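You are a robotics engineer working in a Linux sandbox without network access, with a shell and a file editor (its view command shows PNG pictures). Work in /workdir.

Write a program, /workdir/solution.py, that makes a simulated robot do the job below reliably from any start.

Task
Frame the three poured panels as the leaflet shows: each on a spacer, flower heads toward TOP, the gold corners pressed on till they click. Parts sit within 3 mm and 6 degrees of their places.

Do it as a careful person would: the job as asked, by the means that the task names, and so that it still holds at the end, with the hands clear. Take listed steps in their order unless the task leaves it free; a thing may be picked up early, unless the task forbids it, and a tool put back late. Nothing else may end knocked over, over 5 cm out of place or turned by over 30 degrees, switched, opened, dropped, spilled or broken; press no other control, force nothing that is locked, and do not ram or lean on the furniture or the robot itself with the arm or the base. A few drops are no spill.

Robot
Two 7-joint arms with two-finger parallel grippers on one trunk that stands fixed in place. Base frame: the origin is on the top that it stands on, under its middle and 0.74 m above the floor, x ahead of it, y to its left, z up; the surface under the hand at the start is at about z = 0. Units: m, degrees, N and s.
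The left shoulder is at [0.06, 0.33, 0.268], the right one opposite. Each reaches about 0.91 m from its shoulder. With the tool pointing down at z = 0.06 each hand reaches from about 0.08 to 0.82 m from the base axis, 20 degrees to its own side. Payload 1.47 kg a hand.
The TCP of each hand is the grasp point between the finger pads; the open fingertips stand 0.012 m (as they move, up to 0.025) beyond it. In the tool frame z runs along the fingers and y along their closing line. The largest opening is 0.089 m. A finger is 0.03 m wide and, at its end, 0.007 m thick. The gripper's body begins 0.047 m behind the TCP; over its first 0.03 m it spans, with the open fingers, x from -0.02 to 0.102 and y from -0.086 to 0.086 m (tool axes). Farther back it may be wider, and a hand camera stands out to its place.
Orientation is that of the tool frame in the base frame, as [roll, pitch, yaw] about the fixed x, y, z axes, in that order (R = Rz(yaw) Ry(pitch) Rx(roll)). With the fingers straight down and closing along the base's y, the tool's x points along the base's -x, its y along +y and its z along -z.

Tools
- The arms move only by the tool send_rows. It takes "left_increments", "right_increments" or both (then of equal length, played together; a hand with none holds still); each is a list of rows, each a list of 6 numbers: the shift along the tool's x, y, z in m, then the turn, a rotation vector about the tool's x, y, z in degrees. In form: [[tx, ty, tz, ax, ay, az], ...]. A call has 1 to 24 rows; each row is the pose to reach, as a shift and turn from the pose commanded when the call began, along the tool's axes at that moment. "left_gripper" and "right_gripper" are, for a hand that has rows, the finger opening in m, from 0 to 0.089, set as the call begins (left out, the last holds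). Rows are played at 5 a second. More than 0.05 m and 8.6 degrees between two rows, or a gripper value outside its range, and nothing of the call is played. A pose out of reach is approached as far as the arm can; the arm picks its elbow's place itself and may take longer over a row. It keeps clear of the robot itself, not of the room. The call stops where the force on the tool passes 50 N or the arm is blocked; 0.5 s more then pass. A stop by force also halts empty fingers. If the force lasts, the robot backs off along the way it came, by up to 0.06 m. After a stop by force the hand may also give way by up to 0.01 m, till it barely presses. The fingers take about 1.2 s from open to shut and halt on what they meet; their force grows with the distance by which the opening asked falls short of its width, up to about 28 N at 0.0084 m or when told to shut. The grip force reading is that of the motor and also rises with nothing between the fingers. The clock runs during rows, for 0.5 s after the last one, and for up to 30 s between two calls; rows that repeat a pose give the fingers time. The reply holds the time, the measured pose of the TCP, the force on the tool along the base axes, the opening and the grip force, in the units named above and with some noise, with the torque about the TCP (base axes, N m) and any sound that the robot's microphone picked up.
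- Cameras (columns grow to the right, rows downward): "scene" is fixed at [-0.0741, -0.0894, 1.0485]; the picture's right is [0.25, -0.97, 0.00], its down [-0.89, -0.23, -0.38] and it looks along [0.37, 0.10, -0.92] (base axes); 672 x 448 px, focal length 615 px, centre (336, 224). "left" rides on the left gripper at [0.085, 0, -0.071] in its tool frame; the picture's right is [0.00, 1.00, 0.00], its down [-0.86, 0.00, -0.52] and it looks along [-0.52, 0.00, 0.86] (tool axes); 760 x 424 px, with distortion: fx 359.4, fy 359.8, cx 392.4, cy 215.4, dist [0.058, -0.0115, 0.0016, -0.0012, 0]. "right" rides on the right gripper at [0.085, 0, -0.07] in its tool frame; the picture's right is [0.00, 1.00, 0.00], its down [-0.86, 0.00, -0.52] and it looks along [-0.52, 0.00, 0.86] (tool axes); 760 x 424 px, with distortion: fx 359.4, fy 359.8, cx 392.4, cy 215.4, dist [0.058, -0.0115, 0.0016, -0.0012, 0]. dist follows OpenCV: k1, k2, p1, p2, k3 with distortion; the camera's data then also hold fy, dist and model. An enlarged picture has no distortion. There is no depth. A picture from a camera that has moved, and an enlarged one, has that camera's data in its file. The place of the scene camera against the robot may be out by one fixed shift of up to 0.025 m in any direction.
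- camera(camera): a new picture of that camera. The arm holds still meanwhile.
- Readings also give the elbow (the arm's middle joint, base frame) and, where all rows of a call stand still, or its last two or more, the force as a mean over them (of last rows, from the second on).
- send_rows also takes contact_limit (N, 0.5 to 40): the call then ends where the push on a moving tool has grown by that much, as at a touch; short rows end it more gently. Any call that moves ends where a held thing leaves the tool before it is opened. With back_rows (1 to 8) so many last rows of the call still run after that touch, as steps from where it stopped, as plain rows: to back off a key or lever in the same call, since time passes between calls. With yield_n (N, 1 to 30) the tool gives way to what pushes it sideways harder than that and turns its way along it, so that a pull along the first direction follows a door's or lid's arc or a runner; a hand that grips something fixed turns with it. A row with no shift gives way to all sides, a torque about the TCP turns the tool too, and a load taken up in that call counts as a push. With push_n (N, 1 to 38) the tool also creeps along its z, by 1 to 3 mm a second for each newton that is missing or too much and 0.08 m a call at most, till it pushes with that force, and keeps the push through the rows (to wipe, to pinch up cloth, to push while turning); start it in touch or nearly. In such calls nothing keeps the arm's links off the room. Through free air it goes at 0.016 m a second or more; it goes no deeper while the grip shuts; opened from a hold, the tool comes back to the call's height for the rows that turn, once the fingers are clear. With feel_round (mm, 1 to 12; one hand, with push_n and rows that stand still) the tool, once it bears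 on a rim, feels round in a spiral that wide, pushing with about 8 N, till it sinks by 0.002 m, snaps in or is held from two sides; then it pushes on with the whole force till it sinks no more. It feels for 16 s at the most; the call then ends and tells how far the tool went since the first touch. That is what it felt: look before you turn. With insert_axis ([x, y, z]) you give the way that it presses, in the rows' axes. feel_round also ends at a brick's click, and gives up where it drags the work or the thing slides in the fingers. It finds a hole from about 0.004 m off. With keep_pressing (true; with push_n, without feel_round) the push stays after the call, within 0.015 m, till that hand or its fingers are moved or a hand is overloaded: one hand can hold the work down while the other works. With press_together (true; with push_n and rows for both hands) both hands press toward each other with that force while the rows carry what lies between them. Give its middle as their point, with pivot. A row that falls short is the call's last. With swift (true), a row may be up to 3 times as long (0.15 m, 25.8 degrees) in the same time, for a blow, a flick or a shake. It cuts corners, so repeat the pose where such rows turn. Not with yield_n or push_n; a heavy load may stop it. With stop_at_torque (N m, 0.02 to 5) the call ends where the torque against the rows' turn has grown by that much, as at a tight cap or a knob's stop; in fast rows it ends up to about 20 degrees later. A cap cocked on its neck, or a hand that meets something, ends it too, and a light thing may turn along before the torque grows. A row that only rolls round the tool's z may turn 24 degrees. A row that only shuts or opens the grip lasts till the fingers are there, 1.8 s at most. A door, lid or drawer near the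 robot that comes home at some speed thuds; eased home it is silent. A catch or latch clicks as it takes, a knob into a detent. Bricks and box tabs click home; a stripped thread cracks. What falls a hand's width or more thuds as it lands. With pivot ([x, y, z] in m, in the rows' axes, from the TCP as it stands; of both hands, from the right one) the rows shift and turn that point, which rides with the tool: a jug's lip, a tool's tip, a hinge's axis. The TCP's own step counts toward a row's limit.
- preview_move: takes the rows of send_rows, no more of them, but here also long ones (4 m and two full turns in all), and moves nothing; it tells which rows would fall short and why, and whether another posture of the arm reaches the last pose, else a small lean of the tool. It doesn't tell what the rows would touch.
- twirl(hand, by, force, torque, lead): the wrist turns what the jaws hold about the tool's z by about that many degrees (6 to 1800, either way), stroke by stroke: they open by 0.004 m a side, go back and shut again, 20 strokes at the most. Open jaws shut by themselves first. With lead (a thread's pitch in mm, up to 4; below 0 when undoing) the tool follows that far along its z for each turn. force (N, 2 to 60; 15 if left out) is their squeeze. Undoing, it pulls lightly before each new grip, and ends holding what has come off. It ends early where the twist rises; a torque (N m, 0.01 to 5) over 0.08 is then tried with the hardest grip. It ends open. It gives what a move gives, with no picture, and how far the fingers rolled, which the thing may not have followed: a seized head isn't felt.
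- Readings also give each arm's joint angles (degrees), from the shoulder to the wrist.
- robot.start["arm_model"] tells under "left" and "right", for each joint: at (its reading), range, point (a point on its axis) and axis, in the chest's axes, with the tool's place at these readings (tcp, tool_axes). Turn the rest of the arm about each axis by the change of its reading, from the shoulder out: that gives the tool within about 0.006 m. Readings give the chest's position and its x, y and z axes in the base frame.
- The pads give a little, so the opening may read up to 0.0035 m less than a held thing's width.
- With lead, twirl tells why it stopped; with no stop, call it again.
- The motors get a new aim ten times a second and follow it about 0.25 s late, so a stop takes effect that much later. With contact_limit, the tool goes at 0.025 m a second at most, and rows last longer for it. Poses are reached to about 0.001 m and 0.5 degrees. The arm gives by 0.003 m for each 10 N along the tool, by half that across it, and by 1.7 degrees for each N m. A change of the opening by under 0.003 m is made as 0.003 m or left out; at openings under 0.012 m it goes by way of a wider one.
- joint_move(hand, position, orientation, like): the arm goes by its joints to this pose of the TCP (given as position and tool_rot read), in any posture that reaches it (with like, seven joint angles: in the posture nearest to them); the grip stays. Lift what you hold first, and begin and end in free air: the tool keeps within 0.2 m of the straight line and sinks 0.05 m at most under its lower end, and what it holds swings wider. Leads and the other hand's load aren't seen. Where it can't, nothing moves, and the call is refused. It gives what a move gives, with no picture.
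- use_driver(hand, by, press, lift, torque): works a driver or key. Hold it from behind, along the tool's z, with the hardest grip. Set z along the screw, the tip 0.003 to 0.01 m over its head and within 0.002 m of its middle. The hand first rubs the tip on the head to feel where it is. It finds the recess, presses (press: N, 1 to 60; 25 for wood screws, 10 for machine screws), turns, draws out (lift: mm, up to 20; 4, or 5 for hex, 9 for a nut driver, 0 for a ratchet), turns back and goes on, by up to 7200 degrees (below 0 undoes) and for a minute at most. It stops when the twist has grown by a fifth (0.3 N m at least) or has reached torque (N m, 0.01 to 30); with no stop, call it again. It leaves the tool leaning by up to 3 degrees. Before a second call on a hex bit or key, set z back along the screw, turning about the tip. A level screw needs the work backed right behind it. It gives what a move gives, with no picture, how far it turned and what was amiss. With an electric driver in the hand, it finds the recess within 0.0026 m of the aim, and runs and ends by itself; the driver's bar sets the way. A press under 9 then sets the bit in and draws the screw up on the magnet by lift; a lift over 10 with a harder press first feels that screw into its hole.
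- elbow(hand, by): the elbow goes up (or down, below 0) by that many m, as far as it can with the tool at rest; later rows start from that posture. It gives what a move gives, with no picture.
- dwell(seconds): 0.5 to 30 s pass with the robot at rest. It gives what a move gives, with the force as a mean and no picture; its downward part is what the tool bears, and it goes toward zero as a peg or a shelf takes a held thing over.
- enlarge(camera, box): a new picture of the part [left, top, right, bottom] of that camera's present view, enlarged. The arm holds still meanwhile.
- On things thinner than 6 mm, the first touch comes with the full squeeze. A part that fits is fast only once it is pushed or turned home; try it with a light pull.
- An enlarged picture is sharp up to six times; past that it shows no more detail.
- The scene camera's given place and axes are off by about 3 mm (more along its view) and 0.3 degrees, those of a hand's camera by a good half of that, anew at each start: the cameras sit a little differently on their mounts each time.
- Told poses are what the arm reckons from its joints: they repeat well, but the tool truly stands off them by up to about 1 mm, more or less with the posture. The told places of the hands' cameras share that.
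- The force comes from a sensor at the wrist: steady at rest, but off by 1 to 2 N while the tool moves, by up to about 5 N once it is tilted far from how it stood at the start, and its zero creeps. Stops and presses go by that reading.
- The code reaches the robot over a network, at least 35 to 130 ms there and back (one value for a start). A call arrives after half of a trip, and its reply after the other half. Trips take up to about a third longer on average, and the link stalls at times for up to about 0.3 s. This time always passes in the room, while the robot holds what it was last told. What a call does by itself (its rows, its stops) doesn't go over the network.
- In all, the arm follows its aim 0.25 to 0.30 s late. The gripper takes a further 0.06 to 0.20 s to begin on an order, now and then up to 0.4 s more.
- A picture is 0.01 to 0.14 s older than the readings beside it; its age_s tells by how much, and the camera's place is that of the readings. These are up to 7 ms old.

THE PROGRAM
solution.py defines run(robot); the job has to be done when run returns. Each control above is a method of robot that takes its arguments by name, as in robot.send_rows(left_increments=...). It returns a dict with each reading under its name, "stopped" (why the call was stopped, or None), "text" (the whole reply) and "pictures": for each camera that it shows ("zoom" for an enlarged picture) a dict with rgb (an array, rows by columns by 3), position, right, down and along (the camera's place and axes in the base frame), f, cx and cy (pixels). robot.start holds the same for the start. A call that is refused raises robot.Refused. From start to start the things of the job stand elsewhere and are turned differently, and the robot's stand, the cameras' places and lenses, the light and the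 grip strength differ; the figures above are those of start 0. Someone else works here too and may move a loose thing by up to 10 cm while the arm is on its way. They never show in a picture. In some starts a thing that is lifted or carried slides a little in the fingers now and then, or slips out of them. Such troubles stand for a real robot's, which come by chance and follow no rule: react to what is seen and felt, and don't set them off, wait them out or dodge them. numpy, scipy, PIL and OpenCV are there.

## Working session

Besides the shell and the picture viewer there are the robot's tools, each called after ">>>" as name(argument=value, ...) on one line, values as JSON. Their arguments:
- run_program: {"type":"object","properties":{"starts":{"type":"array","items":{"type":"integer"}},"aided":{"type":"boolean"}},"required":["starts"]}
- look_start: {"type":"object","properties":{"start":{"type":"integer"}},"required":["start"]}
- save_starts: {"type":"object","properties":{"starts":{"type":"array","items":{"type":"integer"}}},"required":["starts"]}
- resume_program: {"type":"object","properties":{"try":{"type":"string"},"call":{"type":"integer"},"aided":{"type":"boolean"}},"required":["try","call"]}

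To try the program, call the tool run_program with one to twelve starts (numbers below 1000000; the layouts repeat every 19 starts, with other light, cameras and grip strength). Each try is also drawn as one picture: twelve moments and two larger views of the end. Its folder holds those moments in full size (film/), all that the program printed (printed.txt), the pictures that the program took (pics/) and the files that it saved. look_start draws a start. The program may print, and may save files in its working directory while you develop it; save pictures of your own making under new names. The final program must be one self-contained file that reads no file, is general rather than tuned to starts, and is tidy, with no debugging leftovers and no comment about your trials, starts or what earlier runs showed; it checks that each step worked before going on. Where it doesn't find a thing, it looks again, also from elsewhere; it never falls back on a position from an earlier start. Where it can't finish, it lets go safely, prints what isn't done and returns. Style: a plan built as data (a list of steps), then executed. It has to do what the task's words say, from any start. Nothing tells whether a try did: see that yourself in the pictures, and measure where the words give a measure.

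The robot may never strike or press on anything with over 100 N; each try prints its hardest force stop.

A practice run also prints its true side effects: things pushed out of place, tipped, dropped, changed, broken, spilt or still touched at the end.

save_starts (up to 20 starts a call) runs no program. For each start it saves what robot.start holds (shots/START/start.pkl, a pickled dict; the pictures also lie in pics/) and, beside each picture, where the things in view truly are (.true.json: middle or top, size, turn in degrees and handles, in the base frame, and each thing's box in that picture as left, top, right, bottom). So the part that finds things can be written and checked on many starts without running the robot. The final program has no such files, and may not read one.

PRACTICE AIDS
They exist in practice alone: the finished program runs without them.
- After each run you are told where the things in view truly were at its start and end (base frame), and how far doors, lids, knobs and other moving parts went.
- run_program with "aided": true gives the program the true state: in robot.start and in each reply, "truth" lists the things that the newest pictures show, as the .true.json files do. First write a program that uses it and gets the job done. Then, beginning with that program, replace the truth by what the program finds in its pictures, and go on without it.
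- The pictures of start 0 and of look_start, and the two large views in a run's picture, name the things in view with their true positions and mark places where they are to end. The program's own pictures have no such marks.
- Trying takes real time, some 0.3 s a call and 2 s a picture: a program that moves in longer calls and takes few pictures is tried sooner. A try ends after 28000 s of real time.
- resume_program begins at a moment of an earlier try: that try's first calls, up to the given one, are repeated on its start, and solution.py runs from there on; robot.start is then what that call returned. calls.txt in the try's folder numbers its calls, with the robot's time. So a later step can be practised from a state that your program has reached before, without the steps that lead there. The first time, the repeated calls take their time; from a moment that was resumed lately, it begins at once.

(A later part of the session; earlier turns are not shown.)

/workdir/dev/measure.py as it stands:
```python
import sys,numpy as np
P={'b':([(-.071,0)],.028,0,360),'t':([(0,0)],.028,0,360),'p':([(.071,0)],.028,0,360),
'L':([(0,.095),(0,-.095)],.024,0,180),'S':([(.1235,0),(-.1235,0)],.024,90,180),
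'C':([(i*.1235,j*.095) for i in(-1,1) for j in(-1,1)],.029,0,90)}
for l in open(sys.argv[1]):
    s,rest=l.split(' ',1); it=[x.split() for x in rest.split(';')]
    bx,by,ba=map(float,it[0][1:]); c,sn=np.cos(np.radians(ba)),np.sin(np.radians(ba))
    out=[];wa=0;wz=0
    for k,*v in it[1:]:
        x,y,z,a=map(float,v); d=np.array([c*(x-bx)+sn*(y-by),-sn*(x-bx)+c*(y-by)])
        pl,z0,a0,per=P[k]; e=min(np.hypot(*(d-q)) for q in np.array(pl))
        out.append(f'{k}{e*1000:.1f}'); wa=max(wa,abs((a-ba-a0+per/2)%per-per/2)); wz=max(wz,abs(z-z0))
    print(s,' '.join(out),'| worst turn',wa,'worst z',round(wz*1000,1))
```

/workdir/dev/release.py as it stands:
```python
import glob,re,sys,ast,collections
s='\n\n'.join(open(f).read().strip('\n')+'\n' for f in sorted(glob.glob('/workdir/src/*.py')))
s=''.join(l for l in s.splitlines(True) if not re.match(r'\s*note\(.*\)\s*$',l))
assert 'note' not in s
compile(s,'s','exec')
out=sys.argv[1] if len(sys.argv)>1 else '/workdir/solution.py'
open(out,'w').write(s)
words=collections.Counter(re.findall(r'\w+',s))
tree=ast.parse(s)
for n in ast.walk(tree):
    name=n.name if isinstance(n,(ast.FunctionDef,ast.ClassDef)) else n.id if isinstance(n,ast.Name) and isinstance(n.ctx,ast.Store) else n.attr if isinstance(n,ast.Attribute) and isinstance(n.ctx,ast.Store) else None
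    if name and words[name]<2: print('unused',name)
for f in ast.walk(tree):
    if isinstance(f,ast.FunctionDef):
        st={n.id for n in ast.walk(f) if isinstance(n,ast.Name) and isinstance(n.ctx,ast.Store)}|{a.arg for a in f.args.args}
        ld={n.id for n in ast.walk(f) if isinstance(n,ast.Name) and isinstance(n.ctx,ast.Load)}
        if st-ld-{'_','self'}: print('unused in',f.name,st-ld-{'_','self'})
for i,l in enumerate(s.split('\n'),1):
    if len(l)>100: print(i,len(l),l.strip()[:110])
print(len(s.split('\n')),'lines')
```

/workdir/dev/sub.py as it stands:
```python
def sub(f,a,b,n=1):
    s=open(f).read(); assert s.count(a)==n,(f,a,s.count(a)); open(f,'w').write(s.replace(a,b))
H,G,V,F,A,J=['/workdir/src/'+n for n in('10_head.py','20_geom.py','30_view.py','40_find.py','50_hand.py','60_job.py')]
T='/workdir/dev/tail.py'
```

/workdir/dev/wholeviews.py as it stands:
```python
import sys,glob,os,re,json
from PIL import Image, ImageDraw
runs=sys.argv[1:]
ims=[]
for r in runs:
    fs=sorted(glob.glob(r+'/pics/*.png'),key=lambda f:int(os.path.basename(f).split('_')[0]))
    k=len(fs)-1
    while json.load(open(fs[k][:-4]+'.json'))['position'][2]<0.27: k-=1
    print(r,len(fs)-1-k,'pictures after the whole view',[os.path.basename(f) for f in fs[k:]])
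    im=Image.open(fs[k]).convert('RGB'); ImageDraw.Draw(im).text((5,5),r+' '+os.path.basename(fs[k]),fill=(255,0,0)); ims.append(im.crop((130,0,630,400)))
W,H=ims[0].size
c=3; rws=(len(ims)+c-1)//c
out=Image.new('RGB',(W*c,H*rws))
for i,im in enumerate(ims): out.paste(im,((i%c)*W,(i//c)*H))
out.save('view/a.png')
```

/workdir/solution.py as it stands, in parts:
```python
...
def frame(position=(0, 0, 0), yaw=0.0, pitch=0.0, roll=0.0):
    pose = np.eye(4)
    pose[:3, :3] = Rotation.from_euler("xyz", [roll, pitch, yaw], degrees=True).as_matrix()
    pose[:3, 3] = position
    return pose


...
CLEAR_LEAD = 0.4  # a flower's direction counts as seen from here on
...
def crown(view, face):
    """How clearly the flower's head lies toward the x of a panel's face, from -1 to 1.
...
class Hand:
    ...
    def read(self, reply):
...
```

```bash
cd /workdir && grep -h " check " runs/031_start112/log.txt | tail -22 | cut -c1-170; grep -n "check" dev/tail.py | head; sed -n 1308,1322p solution.py
```

```text
316/40   check  purple [-0.2 -0.7  0.1] 121 0.71
386/46   check  corner [-0.5  0.7 -0.2] 50 1.00
454/52   check  corner [ 0.   0.  -0.4] 43 0.86
528/58   check  corner [ 0.3 -0.2 -0.1] 38 0.76
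606/64   check  corner [ 0.4  0.2 -0.4] 42 0.84
641/67   check  long m [ 0.   0.5 -0. ] 144 0.76
697/70   check  long m [ 0.   0.4 -0.1] 167 0.88
733/73   check  short  [ 0.   0.2 -0.1] 134 0.85
769/76   check  short  [0.  0.1 0. ] 129 0.82
782/77   check  blue p [ 0.3 -1.3  0.2] 80 0.64
782/77   check  teal p [ 0.5  0.9 -0.1] 106 0.86
782/77   check  purple [-0.3  0.2  0.1] 80 0.64
782/77   check  corner [ 0.2 -0.3  0.3] 24 0.53
782/77   check  corner [0. 0. 0.] 0 0.00
782/77   check  corner [ 0.5 -0.2 -0.3] 25 0.56
782/77   check  corner [-0.  0.  0.] 0 0.00
782/77   check  long m [-0.   0.4  0. ] 117 0.94
782/77   check  long m [ 0.  -0.3  0.1] 99 0.59
782/77   check  short  [-0.   0.  -0.2] 80 0.89
782/77   check  short  [ 0.  -0.4 -0. ] 80 0.86
786/78   check  corner [ 0.2  0.2 -0.1] 44 0.88
798/79   check  corner [ 0.2  0.3 -0.7] 41 0.82
47:    elif tag == 'check':

    def sits(self, view, step):
        """Whether the view shows the step's part in its place, and the right way round."""
        kind, place = step.kind, self.place_of(step)
        endways = 0.002 * (kind not in MOULDINGS)  # their ends don't show against the corners
        found = fit(view, shape_of(kind), place, (endways, 0.002, 0, 0, 0, 2), (8, 5, 3, 3))
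        error = inv(place) @ found.pose
        if kind in PANELS and crown(view, place @ frame((0, 0, kind.size[2]))) < -CLEAR_LEAD:
            return False
        face = box(*(np.linspace(-0.4, 0.4, 9) * side for side in kind.size[:2]), kind.size[2:])
        shows = found.share > 0.35 or view.mean(kind.tint, apply(found.pose, face)) > 0.9
        return shows and norm(error[:2, 3]) < 0.005 and abs(yaw_of(error)) < 4

    def shows_in_place(self, step, hand, turn):
        """Looks at a step's place from close by, and from other sides if the part doesn't show."""
```

```bash
cd /workdir && cat runs/0[23]*_start*/log.txt 2>/dev/null | grep " check " | awk '{c=$(NF-1); s=$NF; if (s>0.35) print c}' | sort -n | uniq -c | head -12; echo total; cat runs/0[23]*_start*/log.txt | grep -c " check "; cat runs/0[23]*_start*/log.txt | grep " check " | awk '$NF<=0.35 && $(NF-1)>0' | head -20
```

```text
      1 17
      1 18
      3 19
      3 20
      6 21
     17 22
     18 23
     22 24
     15 25
      7 26
      2 27
      1 28
total
1317
827/77   check  corner [-0.5  0.4  0. ] 1 0.09
770/74   check  corner [-0.7  0.5  0. ] 1 0.08
133/16   check  corner [-0.3 -0.2 -0. ] 1 0.10
756/68   check  corner [ 0.7 -0.5  0. ] 1 0.09
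727/68   check  corner [ 0.6 -0.4  0. ] 1 0.08
860/77   check  corner [-0.  0. -0.] 1 0.09
785/77   check  short  [ 0.  -0.7  1.6] 54 0.34
726/68   check  corner [ 0.3 -0.2  0. ] 1 0.08
831/77   check  corner [ 0.7 -0.5  0. ] 1 0.09
858/80   check  corner [ 0.3 -0.2  0. ] 1 0.08
858/80   check  short  [-0.   1.8 -1.8] 34 0.34
```

```bash
cd /workdir && cat runs/0[23]*_start*/log.txt | grep " check " | awk '$NF>0 {print int($(NF-1)/$NF+0.5)}' | sort -n | uniq -c | head -8; python3 - <<'EOF'
exec(open('dev/sub.py').read())
sub(J,'''        if kind in PANELS and crown(view, place @ frame((0, 0, kind.size[2]))) < -CLEAR_LEAD:
            return False
''','''        if len(found.edges.points) < 20:  # too little of its outline is in sight
            return False
        if kind in PANELS and crown(view, place @ frame((0, 0, kind.size[2]))) < -CLEAR_LEAD:
            return False
''')
EOF
python3 dev/release.py && diff dev/final_040.py solution.py; cp solution.py dev/final_041.py
```

```text
      1 10
      4 11
      4 13
     37 45
     48 46
      9 47
     73 50
    146 51
unused run
1556 lines
1314a1315,1316
>         if len(found.edges.points) < 20:  # too little of its outline is in sight
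>             return False
```

>>> run_program(starts=[219,220,223,225,228,229,230,233,240,241,243,245])

```text
start 219: the program ran to its end; ended at 1143 s after 759 calls; force stops 0; side effects: none; picture: runs/041_start219/film.png
truly, at the start (base frame, m): backing board middle [0.304, -0.076, 0.012], turned -83.0 degrees; spacer block middle [0.197, -0.31, 0.011], turned -92.0 degrees; blue canvas panel middle [0.343, -0.487, 0.012], turned -92.0 degrees; spacer block middle [0.194, -0.395, 0.011], turned -92.0 degrees; teal canvas panel middle [0.35, -0.317, 0.012], turned -92.0 degrees; spacer block middle [0.203, -0.471, 0.011], turned 114.0 degrees; purple canvas panel middle [0.347, -0.402, 0.012], turned -92.0 degrees; long moulding middle [0.312, 0.325, 0.016], turned -180.0 degrees; long moulding middle [0.312, 0.277, 0.016], turned -180.0 degrees; short moulding middle [0.312, 0.229, 0.016], turned -180.0 degrees; short moulding middle [0.312, 0.181, 0.016], turned -180.0 degrees; corner block middle [0.477, 0.171, 0.012], turned 44.0 degrees; corner block middle [0.486, 0.1, 0.012], turned -100.0 degrees; corner block middle [0.425, 0.235, 0.016], turned 15.0 degrees; triptych leaflet middle [0.582, -0.2, 0.133], turned -88.0 degrees; panel tray middle [0.279, -0.399, 0.006], turned -92.0 degrees
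truly, at the end (base frame, m): backing board middle [0.305, -0.075, 0.012], turned -83.0 degrees; blue canvas panel middle [0.295, -0.005, 0.028], turned -83.0 degrees; teal canvas panel middle [0.306, -0.074, 0.028], turned -83.0 degrees; purple canvas panel middle [0.314, -0.144, 0.028], turned -83.0 degrees; long moulding middle [0.399, -0.064, 0.024], turned -83.0 degrees; long moulding middle [0.21, -0.086, 0.024], turned 97.0 degrees; short moulding middle [0.289, 0.048, 0.024], turned -173.0 degrees; short moulding middle [0.319, -0.198, 0.024], turned -173.0 degrees; corner block middle [0.196, 0.036, 0.029], turned -173.0 degrees; corner block middle [0.226, -0.209, 0.029], turned -83.0 degrees; corner block middle [0.384, 0.059, 0.029], turned 97.0 degrees; yellow t-shirt middle [0.265, 0.505, 0.022], its own corners (two of the hem, then the upper outer ends) [[0.315, 0.529, 0.003], [0.261, 0.499, 0.002], [0.232, 0.567, 0.001], [0.309, 0.39, 0.001]], the middle of its top edge [0.219, 0.47, 0.002], 22% lying open; panel tray middle [0.279, -0.399, 0.006], turned -92.0 degrees

start 220: the program ran to its end; ended at 1244 s after 796 calls; force stops 0; side effects: none; picture: runs/041_start220/film.png
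truly, at the start (base frame, m): backing board middle [0.303, 0.027, 0.012], turned -89.0 degrees; spacer block middle [0.245, -0.198, 0.011], turned -97.0 degrees; blue canvas panel middle [0.375, -0.386, 0.012], turned -97.0 degrees; spacer block middle [0.234, -0.282, 0.011], turned -97.0 degrees; teal canvas panel middle [0.397, -0.217, 0.012], turned -97.0 degrees; spacer block middle [0.237, -0.34, 0.011], turned -92.0 degrees; purple canvas panel middle [0.386, -0.302, 0.012], turned -97.0 degrees; long moulding middle [0.312, 0.425, 0.016], turned -180.0 degrees; long moulding middle [0.312, 0.377, 0.016], turned -180.0 degrees; short moulding middle [0.312, 0.329, 0.016], turned -180.0 degrees; short moulding middle [0.312, 0.281, 0.016], turned -180.0 degrees; corner block middle [0.199, 0.251, 0.016], turned 110.0 degrees; corner block middle [0.413, 0.232, 0.016], turned 178.0 degrees; corner block middle [0.373, 0.232, 0.016], turned 22.0 degrees; corner block middle [0.469, 0.255, 0.012], turned 89.0 degrees; panel tray middle [0.319, -0.293, 0.006], turned -97.0 degrees
truly, at the end (base frame, m): backing board middle [0.303, 0.026, 0.012], turned -90.0 degrees; blue canvas panel middle [0.302, 0.096, 0.028], turned -90.0 degrees; teal canvas panel middle [0.304, 0.027, 0.028], turned -90.0 degrees; purple canvas panel middle [0.304, -0.044, 0.028], turned -89.0 degrees; long moulding middle [0.208, 0.025, 0.024], turned 90.0 degrees; long moulding middle [0.399, 0.027, 0.024], turned -90.0 degrees; short moulding middle [0.303, 0.15, 0.024], turned -180.0 degrees; short moulding middle [0.305, -0.098, 0.024], turned -180.0 degrees; corner block middle [0.399, -0.097, 0.029], turned -90.0 degrees; corner block middle [0.207, 0.149, 0.029], turned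 0.0 degrees; corner block middle [0.397, 0.15, 0.029], turned 180.0 degrees; corner block middle [0.209, -0.098, 0.029], turned 0.0 degrees; yellow t-shirt middle [0.265, 0.605, 0.022], its own corners (two of the hem, then the upper outer ends) [[0.315, 0.629, 0.003], [0.261, 0.599, 0.002], [0.232, 0.667, 0.001], [0.309, 0.49, 0.001]], the middle of its top edge [0.219, 0.57, 0.002], 22% lying open; moulding tray middle [0.312, 0.325, 0.006], turned -90.0 degrees; panel tray middle [0.319, -0.293, 0.006], turned -97.0 degrees

start 223: the program ran to its end; ended at 1260 s after 811 calls; force stops 0; side effects: none; picture: runs/041_start223/film.png
truly, at the start (base frame, m): backing board middle [0.269, 0.023, 0.012], turned -79.0 degrees; spacer block middle [0.227, -0.22, 0.011], turned -88.0 degrees; blue canvas panel middle [0.396, -0.382, 0.012], turned -88.0 degrees; spacer block middle [0.226, -0.292, 0.011], turned 62.0 degrees; teal canvas panel middle [0.38, -0.216, 0.012], turned -88.0 degrees; spacer block middle [0.232, -0.39, 0.011], turned -88.0 degrees; purple canvas panel middle [0.383, -0.301, 0.012], turned -88.0 degrees; long moulding middle [0.312, 0.425, 0.016], turned -180.0 degrees; long moulding middle [0.312, 0.377, 0.016], turned -180.0 degrees; short moulding middle [0.312, 0.329, 0.016], turned -180.0 degrees; short moulding middle [0.312, 0.281, 0.016], turned -180.0 degrees; corner block middle [0.37, 0.215, 0.016], turned -15.0 degrees; corner block middle [0.471, 0.196, 0.012], turned -61.0 degrees; corner block middle [0.425, 0.3, 0.016], turned -121.0 degrees; corner block middle [0.487, 0.31, 0.012], turned 178.0 degrees; panel tray middle [0.315, -0.303, 0.006], turned -88.0 degrees
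truly, at the end (base frame, m): backing board middle [0.273, 0.024, 0.012], turned -79.0 degrees; blue canvas panel middle [0.26, 0.094, 0.028], turned -79.0 degrees; teal canvas panel middle [0.274, 0.024, 0.028], turned -79.0 degrees; purple canvas panel middle [0.287, -0.045, 0.028], turned -79.0 degrees; long moulding middle [0.18, 0.006, 0.024], turned 101.0 degrees; long moulding middle [0.366, 0.042, 0.024], turned 101.0 degrees; short moulding middle [0.297, -0.097, 0.024], turned -169.0 degrees; short moulding middle [0.249, 0.146, 0.024], turned -169.0 degrees; corner block middle [0.156, 0.127, 0.029], turned -169.0 degrees; corner block middle [0.203, -0.116, 0.029], turned 11.0 degrees; corner block middle [0.342, 0.163, 0.029], turned 11.0 degrees; corner block middle [0.39, -0.079, 0.029], turned -79.0 degrees; yellow t-shirt middle [0.265, 0.605, 0.022], its own corners (two of the hem, then the upper outer ends) [[0.315, 0.629, 0.003], [0.261, 0.599, 0.002], [0.232, 0.667, 0.001], [0.309, 0.49, 0.001]], the middle of its top edge [0.219, 0.57, 0.002], 22% lying open; moulding tray middle [0.312, 0.325, 0.006], turned -90.0 degrees; panel tray middle [0.315, -0.303, 0.006], turned -88.0 degrees

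start 225: the program ran to its end; ended at 1391 s after 867 calls; force stops 0; side effects: none; picture: runs/041_start225/film.png
truly, at the start (base frame, m): backing board middle [0.257, -0.068, 0.012], turned -171.0 degrees; spacer block middle [0.22, -0.318, 0.011], turned -88.0 degrees; blue canvas panel middle [0.378, -0.483, 0.012], turned -88.0 degrees; spacer block middle [0.223, -0.402, 0.011], turned -88.0 degrees; teal canvas panel middle [0.373, -0.313, 0.012], turned -88.0 degrees; purple canvas panel middle [0.376, -0.398, 0.012], turned -88.0 degrees; long moulding middle [0.312, 0.325, 0.016], turned -180.0 degrees; long moulding middle [0.312, 0.277, 0.016], turned -180.0 degrees; short moulding middle [0.312, 0.229, 0.016], turned -180.0 degrees; short moulding middle [0.312, 0.181, 0.016], turned -180.0 degrees; corner block middle [0.38, 0.135, 0.016], turned -94.0 degrees; corner block middle [0.42, 0.2, 0.016], turned 160.0 degrees; corner block middle [0.481, 0.168, 0.012], turned -28.0 degrees; corner block middle [0.287, 0.123, 0.016], turned 165.0 degrees; triptych leaflet middle [0.589, -0.173, 0.133], turned -88.0 degrees; panel tray middle [0.308, -0.4, 0.006], turned -88.0 degrees
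truly, at the end (base frame, m): backing board middle [0.252, -0.06, 0.012], turned -172.0 degrees; blue canvas panel middle [0.322, -0.05, 0.028], turned -172.0 degrees; teal canvas panel middle [0.253, -0.059, 0.028], turned -172.0 degrees; purple canvas panel middle [0.183, -0.069, 0.028], turned -172.0 degrees; long moulding middle [0.267, -0.154, 0.024], turned 8.0 degrees; long moulding middle [0.239, 0.034, 0.024], turned -172.0 degrees; short moulding middle [0.375, -0.042, 0.024], turned 98.0 degrees; short moulding middle [0.13, -0.078, 0.024], turned 98.0 degrees; corner block middle [0.117, 0.016, 0.029], turned 97.0 degrees; corner block middle [0.144, -0.172, 0.029], turned -81.0 degrees; corner block middle [0.361, 0.051, 0.029], turned -82.0 degrees; yellow t-shirt middle [0.265, 0.505, 0.022], its own corners (two of the hem, then the upper outer ends) [[0.315, 0.529, 0.003], [0.261, 0.499, 0.002], [0.232, 0.567, 0.001], [0.309, 0.39, 0.001]], the middle of its top edge [0.219, 0.47, 0.002], 22% lying open; panel tray middle [0.308, -0.4, 0.006], turned -88.0 degrees

start 228: the program ran to its end; ended at 1222 s after 797 calls; force stops 0; side effects: none; picture: runs/041_start228/film.png
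truly, at the start (base frame, m): backing board middle [0.256, 0.023, 0.012], turned -22.0 degrees; spacer block middle [0.234, -0.212, 0.011], turned -90.0 degrees; blue canvas panel middle [0.388, -0.382, 0.012], turned -90.0 degrees; spacer block middle [0.234, -0.297, 0.011], turned -90.0 degrees; teal canvas panel middle [0.387, -0.212, 0.012], turned -90.0 degrees; spacer block middle [0.235, -0.382, 0.011], turned -90.0 degrees; purple canvas panel middle [0.387, -0.297, 0.012], turned -90.0 degrees; long moulding middle [0.312, 0.425, 0.016], turned -180.0 degrees; long moulding middle [0.312, 0.377, 0.016], turned -180.0 degrees; short moulding middle [0.312, 0.329, 0.016], turned -180.0 degrees; short moulding middle [0.312, 0.281, 0.016], turned -180.0 degrees; corner block middle [0.336, 0.208, 0.016], turned 166.0 degrees; corner block middle [0.293, 0.219, 0.016], turned -93.0 degrees; corner block middle [0.466, 0.23, 0.012], turned -179.0 degrees; corner block middle [0.424, 0.211, 0.016], turned 162.0 degrees; panel tray middle [0.319, -0.297, 0.006], turned -90.0 degrees
truly, at the end (base frame, m): backing board middle [0.256, 0.024, 0.012], turned -22.0 degrees; blue canvas panel middle [0.191, 0.05, 0.028], turned -22.0 degrees; teal canvas panel middle [0.255, 0.025, 0.028], turned -22.0 degrees; purple canvas panel middle [0.321, -0.001, 0.028], turned -22.0 degrees; long moulding middle [0.22, -0.065, 0.024], turned 158.0 degrees; long moulding middle [0.29, 0.112, 0.024], turned 158.0 degrees; short moulding middle [0.37, -0.021, 0.024], turned 68.0 degrees; short moulding middle [0.141, 0.069, 0.024], turned -112.0 degrees; corner block middle [0.176, 0.158, 0.029], turned -21.0 degrees; corner block middle [0.336, -0.11, 0.029], turned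 158.0 degrees; corner block middle [0.405, 0.067, 0.029], turned 158.0 degrees; yellow t-shirt middle [0.265, 0.605, 0.022], its own corners (two of the hem, then the upper outer ends) [[0.315, 0.629, 0.003], [0.261, 0.599, 0.002], [0.232, 0.667, 0.001], [0.309, 0.49, 0.001]], the middle of its top edge [0.219, 0.57, 0.002], 22% lying open; moulding tray middle [0.312, 0.325, 0.006], turned -90.0 degrees; panel tray middle [0.319, -0.297, 0.006], turned -90.0 degrees

start 229: the program ran to its end; ended at 1216 s after 815 calls; force stops 0; side effects: none; picture: runs/041_start229/film.png
truly, at the start (base frame, m): backing board middle [0.288, 0.033, 0.012], turned 175.0 degrees; spacer block middle [0.233, -0.212, 0.011], turned -90.0 degrees; blue canvas panel middle [0.387, -0.381, 0.012], turned -90.0 degrees; spacer block middle [0.234, -0.297, 0.011], turned -90.0 degrees; teal canvas panel middle [0.386, -0.211, 0.012], turned -90.0 degrees; spacer block middle [0.234, -0.382, 0.011], turned -90.0 degrees; purple canvas panel middle [0.393, -0.299, 0.012], turned 101.0 degrees; long moulding middle [0.312, 0.425, 0.016], turned -180.0 degrees; long moulding middle [0.312, 0.377, 0.016], turned -180.0 degrees; short moulding middle [0.312, 0.329, 0.016], turned -180.0 degrees; short moulding middle [0.312, 0.281, 0.016], turned -180.0 degrees; corner block middle [0.478, 0.269, 0.012], turned -42.0 degrees; corner block middle [0.282, 0.228, 0.021], turned -90.0 degrees; corner block middle [0.235, 0.22, 0.016], turned -16.0 degrees; corner block middle [0.393, 0.242, 0.016], turned 68.0 degrees; panel tray middle [0.319, -0.297, 0.006], turned -90.0 degrees
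truly, at the end (base frame, m): backing board middle [0.29, 0.037, 0.012], turned 176.0 degrees; blue canvas panel middle [0.361, 0.032, 0.028], turned 176.0 degrees; teal canvas panel middle [0.291, 0.036, 0.028], turned 176.0 degrees; purple canvas panel middle [0.219, 0.042, 0.028], turned 176.0 degrees; long moulding middle [0.296, 0.132, 0.024], turned 176.0 degrees; long moulding middle [0.283, -0.058, 0.024], turned -4.0 degrees; short moulding middle [0.166, 0.045, 0.024], turned -94.0 degrees; short moulding middle [0.413, 0.029, 0.024], turned 86.0 degrees; corner block middle [0.16, -0.05, 0.029], turned -96.0 degrees; corner block middle [0.419, 0.123, 0.029], turned -94.0 degrees; corner block middle [0.173, 0.14, 0.029], turned 176.0 degrees; corner block middle [0.406, -0.066, 0.029], turned 86.0 degrees; yellow t-shirt middle [0.265, 0.605, 0.022], its own corners (two of the hem, then the upper outer ends) [[0.315, 0.629, 0.003], [0.261, 0.599, 0.002], [0.232, 0.667, 0.001], [0.309, 0.49, 0.001]], the middle of its top edge [0.219, 0.57, 0.002], 22% lying open; moulding tray middle [0.312, 0.325, 0.006], turned -90.0 degrees; panel tray middle [0.319, -0.297, 0.006], turned -90.0 degrees
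Trouble: the fingers can't get round the spacer.

start 230: the program ran to its end; ended at 1350 s after 867 calls; force stops 0; side effects: none; picture: runs/041_start230/film.png
truly, at the start (base frame, m): backing board middle [0.298, 0.065, 0.012], turned -99.0 degrees; spacer block middle [0.208, -0.13, 0.011], turned 91.0 degrees; blue canvas panel middle [0.359, -0.328, 0.012], turned -91.0 degrees; spacer block middle [0.207, -0.241, 0.011], turned -91.0 degrees; teal canvas panel middle [0.362, -0.159, 0.012], turned -91.0 degrees; spacer block middle [0.208, -0.305, 0.011], turned 75.0 degrees; purple canvas panel middle [0.36, -0.243, 0.012], turned -91.0 degrees; long moulding middle [0.312, 0.475, 0.016], turned -180.0 degrees; long moulding middle [0.312, 0.427, 0.016], turned -180.0 degrees; short moulding middle [0.312, 0.379, 0.016], turned -180.0 degrees; short moulding middle [0.312, 0.331, 0.016], turned -180.0 degrees; corner block middle [0.201, 0.274, 0.016], turned 159.0 degrees; corner block middle [0.281, 0.292, 0.016], turned -156.0 degrees; corner block middle [0.466, 0.302, 0.012], turned -103.0 degrees; corner block middle [0.46, 0.245, 0.012], turned 87.0 degrees; moulding tray middle [0.312, 0.375, 0.006], turned -90.0 degrees
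truly, at the end (base frame, m): backing board middle [0.299, 0.065, 0.012], turned -99.0 degrees; blue canvas panel middle [0.31, 0.134, 0.028], turned -99.0 degrees; teal canvas panel middle [0.299, 0.066, 0.028], turned -99.0 degrees; purple canvas panel middle [0.289, -0.004, 0.028], turned -99.0 degrees; long moulding middle [0.206, 0.08, 0.024], turned 81.0 degrees; long moulding middle [0.393, 0.05, 0.024], turned -99.0 degrees; short moulding middle [0.319, 0.186, 0.024], turned 171.0 degrees; short moulding middle [0.28, -0.057, 0.024], turned 171.0 degrees; corner block middle [0.186, -0.042, 0.029], turned 172.0 degrees; corner block middle [0.373, -0.072, 0.029], turned 171.0 degrees; corner block middle [0.412, 0.172, 0.029], turned -9.0 degrees; corner block middle [0.225, 0.202, 0.029], turned -9.0 degrees; yellow t-shirt middle [0.265, 0.655, 0.022], its own corners (two of the hem, then the upper outer ends) [[0.315, 0.679, 0.003], [0.261, 0.649, 0.002], [0.232, 0.717, 0.001], [0.309, 0.54, 0.001]], the middle of its top edge [0.219, 0.62, 0.002], 22% lying open; moulding tray middle [0.312, 0.375, 0.006], turned -90.0 degrees; panel tray middle [0.293, -0.243, 0.006], turned -91.0 degrees

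start 233: the program ran to its end; ended at 1336 s after 849 calls; force stops 0; side effects: none; picture: runs/041_start233/film.png
truly, at the start (base frame, m): backing board middle [0.305, -0.016, 0.012], turned -170.0 degrees; spacer block middle [0.223, -0.252, 0.011], turned -91.0 degrees; blue canvas panel middle [0.372, -0.425, 0.012], turned -91.0 degrees; spacer block middle [0.221, -0.337, 0.011], turned -91.0 degrees; teal canvas panel middle [0.376, -0.255, 0.012], turned -91.0 degrees; spacer block middle [0.219, -0.422, 0.011], turned -91.0 degrees; purple canvas panel middle [0.374, -0.34, 0.012], turned -91.0 degrees; long moulding middle [0.312, 0.375, 0.016], turned -180.0 degrees; long moulding middle [0.312, 0.327, 0.016], turned -180.0 degrees; short moulding middle [0.312, 0.279, 0.016], turned -180.0 degrees; short moulding middle [0.312, 0.231, 0.016], turned -180.0 degrees; corner block middle [0.429, 0.234, 0.016], turned -81.0 degrees; corner block middle [0.247, 0.178, 0.016], turned -125.0 degrees; corner block middle [0.387, 0.168, 0.016], turned 155.0 degrees; corner block middle [0.483, 0.241, 0.012], turned -139.0 degrees; triptych leaflet middle [0.592, -0.015, 0.133], turned -92.0 degrees
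truly, at the end (base frame, m): backing board middle [0.305, -0.013, 0.012], turned -169.0 degrees; blue canvas panel middle [0.373, 0.001, 0.028], turned -169.0 degrees; teal canvas panel middle [0.306, -0.011, 0.028], turned -169.0 degrees; purple canvas panel middle [0.236, -0.025, 0.028], turned -169.0 degrees; long moulding middle [0.286, 0.081, 0.024], turned -169.0 degrees; long moulding middle [0.323, -0.106, 0.024], turned 11.0 degrees; short moulding middle [0.426, 0.011, 0.024], turned 101.0 degrees; short moulding middle [0.184, -0.036, 0.024], turned 101.0 degrees; corner block middle [0.444, -0.082, 0.029], turned 11.0 degrees; corner block middle [0.165, 0.057, 0.029], turned -79.0 degrees; corner block middle [0.408, 0.104, 0.029], turned -79.0 degrees; corner block middle [0.201, -0.129, 0.029], turned -79.0 degrees; yellow t-shirt middle [0.265, 0.555, 0.022], its own corners (two of the hem, then the upper outer ends) [[0.315, 0.579, 0.003], [0.261, 0.549, 0.002], [0.232, 0.617, 0.001], [0.309, 0.44, 0.001]], the middle of its top edge [0.219, 0.52, 0.002], 22% lying open; panel tray middle [0.306, -0.339, 0.006], turned -91.0 degrees; moulding tray middle [0.312, 0.275, 0.006], turned -90.0 degrees
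Trouble: the board isn't where it was.

start 240: the program ran to its end; ended at 1486 s after 985 calls; force stops 0; side effects: none; picture: runs/041_start240/film.png
truly, at the start (base frame, m): backing board middle [0.206, -0.094, 0.012], turned -86.0 degrees; spacer block middle [0.224, -0.321, 0.011], turned -90.0 degrees; blue canvas panel middle [0.376, -0.492, 0.012], turned -90.0 degrees; spacer block middle [0.224, -0.406, 0.011], turned -90.0 degrees; teal canvas panel middle [0.377, -0.322, 0.012], turned -90.0 degrees; spacer block middle [0.223, -0.491, 0.011], turned -90.0 degrees; purple canvas panel middle [0.377, -0.407, 0.012], turned -90.0 degrees; long moulding middle [0.312, 0.325, 0.016], turned -180.0 degrees; long moulding middle [0.312, 0.277, 0.016], turned -180.0 degrees; short moulding middle [0.312, 0.229, 0.016], turned -180.0 degrees; short moulding middle [0.312, 0.181, 0.016], turned -180.0 degrees; corner block middle [0.481, 0.242, 0.012], turned -12.0 degrees; corner block middle [0.332, 0.142, 0.016], turned -25.0 degrees; corner block middle [0.242, 0.117, 0.016], turned 75.0 degrees; corner block middle [0.402, 0.128, 0.021], turned -90.0 degrees; triptych leaflet middle [0.591, -0.184, 0.133], turned -93.0 degrees
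truly, at the end (base frame, m): backing board middle [0.206, -0.094, 0.012], turned -86.0 degrees; blue canvas panel middle [0.2, -0.023, 0.028], turned -86.0 degrees; teal canvas panel middle [0.207, -0.093, 0.028], turned -86.0 degrees; purple canvas panel middle [0.212, -0.164, 0.028], turned -86.0 degrees; long moulding middle [0.3, -0.088, 0.024], turned -86.0 degrees; long moulding middle [0.112, -0.101, 0.024], turned 94.0 degrees; short moulding middle [0.215, -0.217, 0.024], turned -176.0 degrees; short moulding middle [0.197, 0.029, 0.024], turned -175.0 degrees; corner block middle [0.31, -0.21, 0.029], turned -86.0 degrees; corner block middle [0.12, -0.224, 0.029], turned -86.0 degrees; corner block middle [0.292, 0.036, 0.029], turned -176.0 degrees; corner block middle [0.102, 0.022, 0.029], turned -86.0 degrees; yellow t-shirt middle [0.265, 0.505, 0.022], its own corners (two of the hem, then the upper outer ends) [[0.315, 0.529, 0.003], [0.261, 0.499, 0.002], [0.232, 0.567, 0.001], [0.309, 0.39, 0.001]], the middle of its top edge [0.219, 0.47, 0.002], 22% lying open; panel tray middle [0.309, -0.407, 0.006], turned -90.0 degrees
Trouble: the short moulding slipped out of the fingers.
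Trouble: the fingers can't get round the short moulding.

start 241: the program ran to its end; ended at 971 s after 649 calls; force stops 0; side effects: none; picture: runs/041_start241/film.png
truly, at the start (base frame, m): backing board middle [0.263, 0.008, 0.012], turned 90.0 degrees; spacer block middle [0.232, -0.21, 0.011], turned -90.0 degrees; blue canvas panel middle [0.385, -0.38, 0.012], turned -90.0 degrees; spacer block middle [0.232, -0.295, 0.011], turned -90.0 degrees; teal canvas panel middle [0.385, -0.21, 0.012], turned -90.0 degrees; spacer block middle [0.232, -0.38, 0.011], turned -90.0 degrees; purple canvas panel middle [0.385, -0.295, 0.012], turned -90.0 degrees; long moulding middle [0.312, 0.425, 0.016], turned -180.0 degrees; long moulding middle [0.312, 0.377, 0.016], turned -180.0 degrees; short moulding middle [0.312, 0.329, 0.016], turned -180.0 degrees; short moulding middle [0.312, 0.281, 0.016], turned -180.0 degrees; corner block middle [0.322, 0.234, 0.016], turned 82.0 degrees; corner block middle [0.402, 0.228, 0.021], turned -90.0 degrees; triptych leaflet middle [0.599, 0.015, 0.133], turned -90.0 degrees; moulding tray middle [0.312, 0.325, 0.006], turned -90.0 degrees; panel tray middle [0.317, -0.295, 0.006], turned -90.0 degrees
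truly, at the end (base frame, m): backing board middle [0.264, 0.008, 0.012], turned 90.0 degrees; blue canvas panel middle [0.263, -0.064, 0.028], turned 90.0 degrees; teal canvas panel middle [0.264, 0.008, 0.028], turned 90.0 degrees; purple canvas panel middle [0.262, 0.079, 0.028], turned 90.0 degrees; long moulding middle [0.358, 0.009, 0.024], turned -90.0 degrees; long moulding middle [0.168, 0.009, 0.024], turned -90.0 degrees; short moulding middle [0.264, 0.132, 0.024], turned -180.0 degrees; short moulding middle [0.263, -0.115, 0.024], turned -180.0 degrees; corner block middle [0.358, 0.132, 0.029], turned 0.0 degrees; corner block middle [0.169, -0.115, 0.029], turned -180.0 degrees; corner block middle [0.359, -0.115, 0.029], turned -180.0 degrees; yellow t-shirt middle [0.265, 0.605, 0.022], its own corners (two of the hem, then the upper outer ends) [[0.315, 0.629, 0.003], [0.261, 0.599, 0.002], [0.232, 0.667, 0.001], [0.309, 0.49, 0.001]], the middle of its top edge [0.219, 0.57, 0.002], 22% lying open; moulding tray middle [0.312, 0.325, 0.006], turned -90.0 degrees; panel tray middle [0.317, -0.295, 0.006], turned -90.0 degrees

start 243: the program ran to its end; ended at 1184 s after 785 calls; force stops 0; side effects: none; picture: runs/041_start243/film.png
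truly, at the start (base frame, m): backing board middle [0.323, -0.026, 0.012], turned -1.0 degrees; spacer block middle [0.237, -0.213, 0.011], turned -93.0 degrees; blue canvas panel middle [0.382, -0.39, 0.012], turned -93.0 degrees; spacer block middle [0.233, -0.298, 0.011], turned -93.0 degrees; teal canvas panel middle [0.39, -0.22, 0.012], turned -93.0 degrees; spacer block middle [0.229, -0.383, 0.011], turned -93.0 degrees; purple canvas panel middle [0.386, -0.305, 0.012], turned -93.0 degrees; long moulding middle [0.312, 0.425, 0.016], turned -180.0 degrees; long moulding middle [0.312, 0.377, 0.016], turned -180.0 degrees; short moulding middle [0.312, 0.329, 0.016], turned -180.0 degrees; short moulding middle [0.312, 0.281, 0.016], turned -180.0 degrees; corner block middle [0.485, 0.311, 0.012], turned -143.0 degrees; corner block middle [0.423, 0.304, 0.016], turned 86.0 degrees; corner block middle [0.304, 0.221, 0.016], turned -131.0 degrees; corner block middle [0.351, 0.213, 0.016], turned -25.0 degrees; panel tray middle [0.318, -0.302, 0.006], turned -93.0 degrees
truly, at the end (base frame, m): backing board middle [0.322, -0.022, 0.012], turned -1.0 degrees; blue canvas panel middle [0.252, -0.019, 0.028], turned -1.0 degrees; teal canvas panel middle [0.321, -0.021, 0.028], turned -1.0 degrees; purple canvas panel middle [0.393, -0.023, 0.028], turned -1.0 degrees; long moulding middle [0.32, -0.116, 0.024], turned -1.0 degrees; long moulding middle [0.323, 0.074, 0.024], turned 179.0 degrees; short moulding middle [0.446, -0.023, 0.024], turned 89.0 degrees; short moulding middle [0.198, -0.019, 0.024], turned 89.0 degrees; corner block middle [0.447, 0.072, 0.029], turned 179.0 degrees; corner block middle [0.444, -0.118, 0.029], turned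 -1.0 degrees; corner block middle [0.2, 0.075, 0.029], turned -1.0 degrees; corner block middle [0.197, -0.115, 0.029], turned -1.0 degrees; yellow t-shirt middle [0.265, 0.605, 0.022], its own corners (two of the hem, then the upper outer ends) [[0.315, 0.629, 0.003], [0.261, 0.599, 0.002], [0.232, 0.667, 0.001], [0.309, 0.49, 0.001]], the middle of its top edge [0.219, 0.57, 0.002], 22% lying open; moulding tray middle [0.312, 0.325, 0.006], turned -90.0 degrees; panel tray middle [0.318, -0.302, 0.006], turned -93.0 degrees

start 245: the program ran to its end; ended at 1147 s after 746 calls; force stops 0; side effects: none; picture: runs/041_start245/film.png
truly, at the start (base frame, m): backing board middle [0.308, -0.272, 0.012], turned -92.0 degrees; spacer block middle [0.21, -0.498, 0.011], turned -99.0 degrees; blue canvas panel middle [0.334, -0.69, 0.012], turned -99.0 degrees; spacer block middle [0.197, -0.582, 0.011], turned -99.0 degrees; teal canvas panel middle [0.362, -0.522, 0.012], turned -99.0 degrees; spacer block middle [0.183, -0.666, 0.011], turned -99.0 degrees; purple canvas panel middle [0.348, -0.606, 0.012], turned -99.0 degrees; long moulding middle [0.312, 0.125, 0.016], turned 180.0 degrees; long moulding middle [0.312, 0.077, 0.016], turned 180.0 degrees; short moulding middle [0.312, 0.029, 0.016], turned 180.0 degrees; short moulding middle [0.312, -0.019, 0.016], turned 180.0 degrees; corner block middle [0.289, -0.075, 0.016], turned -99.0 degrees; corner block middle [0.37, -0.09, 0.016], turned -7.0 degrees; corner block middle [0.464, -0.085, 0.012], turned -40.0 degrees; corner block middle [0.48, -0.008, 0.012], turned 174.0 degrees; moulding tray middle [0.312, 0.025, 0.006], turned -90.0 degrees
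truly, at the end (base frame, m): backing board middle [0.309, -0.268, 0.012], turned -92.0 degrees; blue canvas panel middle [0.311, -0.197, 0.028], turned -92.0 degrees; teal canvas panel middle [0.31, -0.267, 0.028], turned -92.0 degrees; purple canvas panel middle [0.307, -0.337, 0.028], turned -92.0 degrees; long moulding middle [0.214, -0.264, 0.024], turned -92.0 degrees; long moulding middle [0.404, -0.271, 0.024], turned 88.0 degrees; short moulding middle [0.306, -0.391, 0.024], turned 178.0 degrees; short moulding middle [0.313, -0.144, 0.024], turned 178.0 degrees; corner block middle [0.218, -0.141, 0.029], turned -2.0 degrees; corner block middle [0.408, -0.147, 0.029], turned 88.0 degrees; corner block middle [0.21, -0.388, 0.029], turned -2.0 degrees; corner block middle [0.4, -0.394, 0.029], turned 88.0 degrees; panel tray middle [0.281, -0.595, 0.006], turned -99.0 degrees; yellow t-shirt middle [0.265, 0.305, 0.022], its own corners (two of the hem, then the upper outer ends) [[0.316, 0.328, 0.003], [0.261, 0.299, 0.002], [0.233, 0.367, 0.001], [0.309, 0.19, 0.001]], the middle of its top edge [0.22, 0.27, 0.002], 22% lying open; triptych leaflet middle [0.576, -0.346, 0.133], turned -91.0 degrees
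```

```bash
cd /workdir && cat > truth/041.txt <<'EOF'
219 B 0.305 -0.075 -83; b 0.295 -0.005 0.028 -83; t 0.306 -0.074 0.028 -83; p 0.314 -0.144 0.028 -83; L 0.399 -0.064 0.024 -83; L 0.21 -0.086 0.024 97; S 0.289 0.048 0.024 -173; S 0.319 -0.198 0.024 -173; C 0.196 0.036 0.029 -173; C 0.226 -0.209 0.029 -83; C 0.384 0.059 0.029 97
220 B 0.303 0.026 -90; b 0.302 0.096 0.028 -90; t 0.304 0.027 0.028 -90; p 0.304 -0.044 0.028 -89; L 0.208 0.025 0.024 90; L 0.399 0.027 0.024 -90; S 0.303 0.15 0.024 -180; S 0.305 -0.098 0.024 -180; C 0.399 -0.097 0.029 -90; C 0.207 0.149 0.029 0; C 0.397 0.15 0.029 180; C 0.209 -0.098 0.029 0
223 B 0.273 0.024 -79; b 0.26 0.094 0.028 -79; t 0.274 0.024 0.028 -79; p 0.287 -0.045 0.028 -79; L 0.18 0.006 0.024 101; L 0.366 0.042 0.024 101; S 0.297 -0.097 0.024 -169; S 0.249 0.146 0.024 -169; C 0.156 0.127 0.029 -169; C 0.203 -0.116 0.029 11; C 0.342 0.163 0.029 11; C 0.39 -0.079 0.029 -79
225 B 0.252 -0.06 -172; b 0.322 -0.05 0.028 -172; t 0.253 -0.059 0.028 -172; p 0.183 -0.069 0.028 -172; L 0.267 -0.154 0.024 8; L 0.239 0.034 0.024 -172; S 0.375 -0.042 0.024 98; S 0.13 -0.078 0.024 98; C 0.117 0.016 0.029 97; C 0.144 -0.172 0.029 -81; C 0.361 0.051 0.029 -82
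228 B 0.256 0.024 -22; b 0.191 0.05 0.028 -22; t 0.255 0.025 0.028 -22; p 0.321 -0.001 0.028 -22; L 0.22 -0.065 0.024 158; L 0.29 0.112 0.024 158; S 0.37 -0.021 0.024 68; S 0.141 0.069 0.024 -112; C 0.176 0.158 0.029 -21; C 0.336 -0.11 0.029 158; C 0.405 0.067 0.029 158
229 B 0.29 0.037 176; b 0.361 0.032 0.028 176; t 0.291 0.036 0.028 176; p 0.219 0.042 0.028 176; L 0.296 0.132 0.024 176; L 0.283 -0.058 0.024 -4; S 0.166 0.045 0.024 -94; S 0.413 0.029 0.024 86; C 0.16 -0.05 0.029 -96; C 0.419 0.123 0.029 -94; C 0.173 0.14 0.029 176; C 0.406 -0.066 0.029 86
230 B 0.299 0.065 -99; b 0.31 0.134 0.028 -99; t 0.299 0.066 0.028 -99; p 0.289 -0.004 0.028 -99; L 0.206 0.08 0.024 81; L 0.393 0.05 0.024 -99; S 0.319 0.186 0.024 171; S 0.28 -0.057 0.024 171; C 0.186 -0.042 0.029 172; C 0.373 -0.072 0.029 171; C 0.412 0.172 0.029 -9; C 0.225 0.202 0.029 -9
233 B 0.305 -0.013 -169; b 0.373 0.001 0.028 -169; t 0.306 -0.011 0.028 -169; p 0.236 -0.025 0.028 -169; L 0.286 0.081 0.024 -169; L 0.323 -0.106 0.024 11; S 0.426 0.011 0.024 101; S 0.184 -0.036 0.024 101; C 0.444 -0.082 0.029 11; C 0.165 0.057 0.029 -79; C 0.408 0.104 0.029 -79; C 0.201 -0.129 0.029 -79
240 B 0.206 -0.094 -86; b 0.2 -0.023 0.028 -86; t 0.207 -0.093 0.028 -86; p 0.212 -0.164 0.028 -86; L 0.3 -0.088 0.024 -86; L 0.112 -0.101 0.024 94; S 0.215 -0.217 0.024 -176; S 0.197 0.029 0.024 -175; C 0.31 -0.21 0.029 -86; C 0.12 -0.224 0.029 -86; C 0.292 0.036 0.029 -176; C 0.102 0.022 0.029 -86
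241 B 0.264 0.008 90; b 0.263 -0.064 0.028 90; t 0.264 0.008 0.028 90; p 0.262 0.079 0.028 90; L 0.358 0.009 0.024 -90; L 0.168 0.009 0.024 -90; S 0.264 0.132 0.024 -180; S 0.263 -0.115 0.024 -180; C 0.358 0.132 0.029 0; C 0.169 -0.115 0.029 -180; C 0.359 -0.115 0.029 -180
243 B 0.322 -0.022 -1; b 0.252 -0.019 0.028 -1; t 0.321 -0.021 0.028 -1; p 0.393 -0.023 0.028 -1; L 0.32 -0.116 0.024 -1; L 0.323 0.074 0.024 179; S 0.446 -0.023 0.024 89; S 0.198 -0.019 0.024 89; C 0.447 0.072 0.029 179; C 0.444 -0.118 0.029 -1; C 0.2 0.075 0.029 -1; C 0.197 -0.115 0.029 -1
245 B 0.309 -0.268 -92; b 0.311 -0.197 0.028 -92; t 0.31 -0.267 0.028 -92; p 0.307 -0.337 0.028 -92; L 0.214 -0.264 0.024 -92; L 0.404 -0.271 0.024 88; S 0.306 -0.391 0.024 178; S 0.313 -0.144 0.024 178; C 0.218 -0.141 0.029 -2; C 0.408 -0.147 0.029 88; C 0.21 -0.388 0.029 -2; C 0.4 -0.394 0.029 88
EOF
python3 dev/measure.py truth/041.txt; rm -f view/a.png view/b.png; python3 dev/wholeviews.py runs/041_start*; python3 - <<'EOF'
import glob,os
from PIL import Image, ImageDraw
ims=[]
for s in (219,225,228,241):
    r=f'runs/041_start{s}'
    fs=sorted(glob.glob(r+'/pics/*.png'),key=lambda f:int(os.path.basename(f).split('_')[0]))
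    for f in fs[-2:]:
        im=Image.open(f).convert('RGB').crop((130,0,630,400)); ImageDraw.Draw(im).text((5,5),f'{s} '+os.path.basename(f),fill=(255,0,0)); ims.append(im)
W,H=ims[0].size
out=Image.new('RGB',(W*4,H*2))
for i,im in enumerate(ims): out.paste(im,((i%4)*W,(i//4)*H))
out.resize((1600,640)).save('view/b.png')
EOF
cmp solution.py runs/041_start219/solution.py && echo same
```

```text
219 b1.4 t1.4 p1.5 L0.6 L0.9 S1.0 S1.1 C0.3 C0.3 C0.3 | worst turn 0 worst z 0
220 b1.4 t1.4 p1.4 L1.0 L1.4 S0.5 S2.1 C1.1 C1.1 C1.1 C1.1 | worst turn 1.0 worst z 0
223 b0.6 t1.0 p0.8 L0.3 L0.3 S0.5 S0.9 C0.2 C0.7 C0.8 C0.2 | worst turn 0 worst z 0
225 b0.3 t1.4 p1.6 L1.8 L0.2 S1.1 S0.9 C1.0 C1.3 C0.3 | worst turn 1.0 worst z 0
228 b1.0 t1.4 p1.8 L1.0 L1.6 S1.4 S1.4 C1.1 C1.1 C1.6 | worst turn 1.0 worst z 0
229 b0.2 t1.4 p0.2 L0.7 L0.4 S1.0 S0.6 C0.9 C0.8 C0.6 C0.7 | worst turn 2.0 worst z 0
230 b1.1 t1.0 p1.6 L0.8 L0.2 S1.2 S0.3 C0.2 C0.5 C0.2 C0.5 | worst turn 1.0 worst z 0
233 b1.8 t2.2 p1.7 L1.1 L0.3 S0.5 S0.6 C0.8 C0.7 C0.2 C1.2 | worst turn 0 worst z 0
240 b1.1 t1.4 p1.3 L1.0 L0.9 S0.4 S0.4 C0.8 C0.2 C0.2 C0.8 | worst turn 1.0 worst z 0
241 b1.4 t0.0 p2.0 L1.4 L1.4 S0.5 S1.1 C1.1 C0.5 C0.5 | worst turn 0 worst z 0
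243 b2.0 t1.4 p0.2 L1.0 L1.2 S1.3 S1.0 C1.2 C1.2 C0.2 C0.2 | worst turn 0 worst z 0
245 b0.5 t1.4 p2.0 L0.7 L0.3 S1.4 S0.7 C0.5 C0.9 C0.3 C0.8 | worst turn 0 worst z 0
runs/041_start219 2 pictures after the whole view ['780_right.png', '784_right.png', '809_right.png']
runs/041_start220 2 pictures after the whole view ['807_left.png', '819_right.png', '838_left.png']
runs/041_start223 2 pictures after the whole view ['820_left.png', '832_right.png', '852_left.png']
runs/041_start225 4 pictures after the whole view ['833_right.png', '846_left.png', '864_right.png', '885_left.png', '909_right.png']
runs/041_start228 2 pictures after the whole view ['815_right.png', '820_right.png', '849_right.png']
runs/041_start229 2 pictures after the whole view ['842_left.png', '846_left.png', '857_left.png']
runs/041_start230 2 pictures after the whole view ['896_left.png', '900_left.png', '912_left.png']
runs/041_start233 2 pictures after the whole view ['879_left.png', '883_left.png', '894_left.png']
runs/041_start240 2 pictures after the whole view ['1012_right.png', '1016_right.png', '1042_right.png']
runs/041_start241 2 pictures after the whole view ['661_left.png', '666_left.png', '686_right.png']
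runs/041_start243 2 pictures after the whole view ['818_right.png', '822_right.png', '836_right.png']
runs/041_start245 2 pictures after the whole view ['779_right.png', '784_right.png', '796_right.png']
same
```

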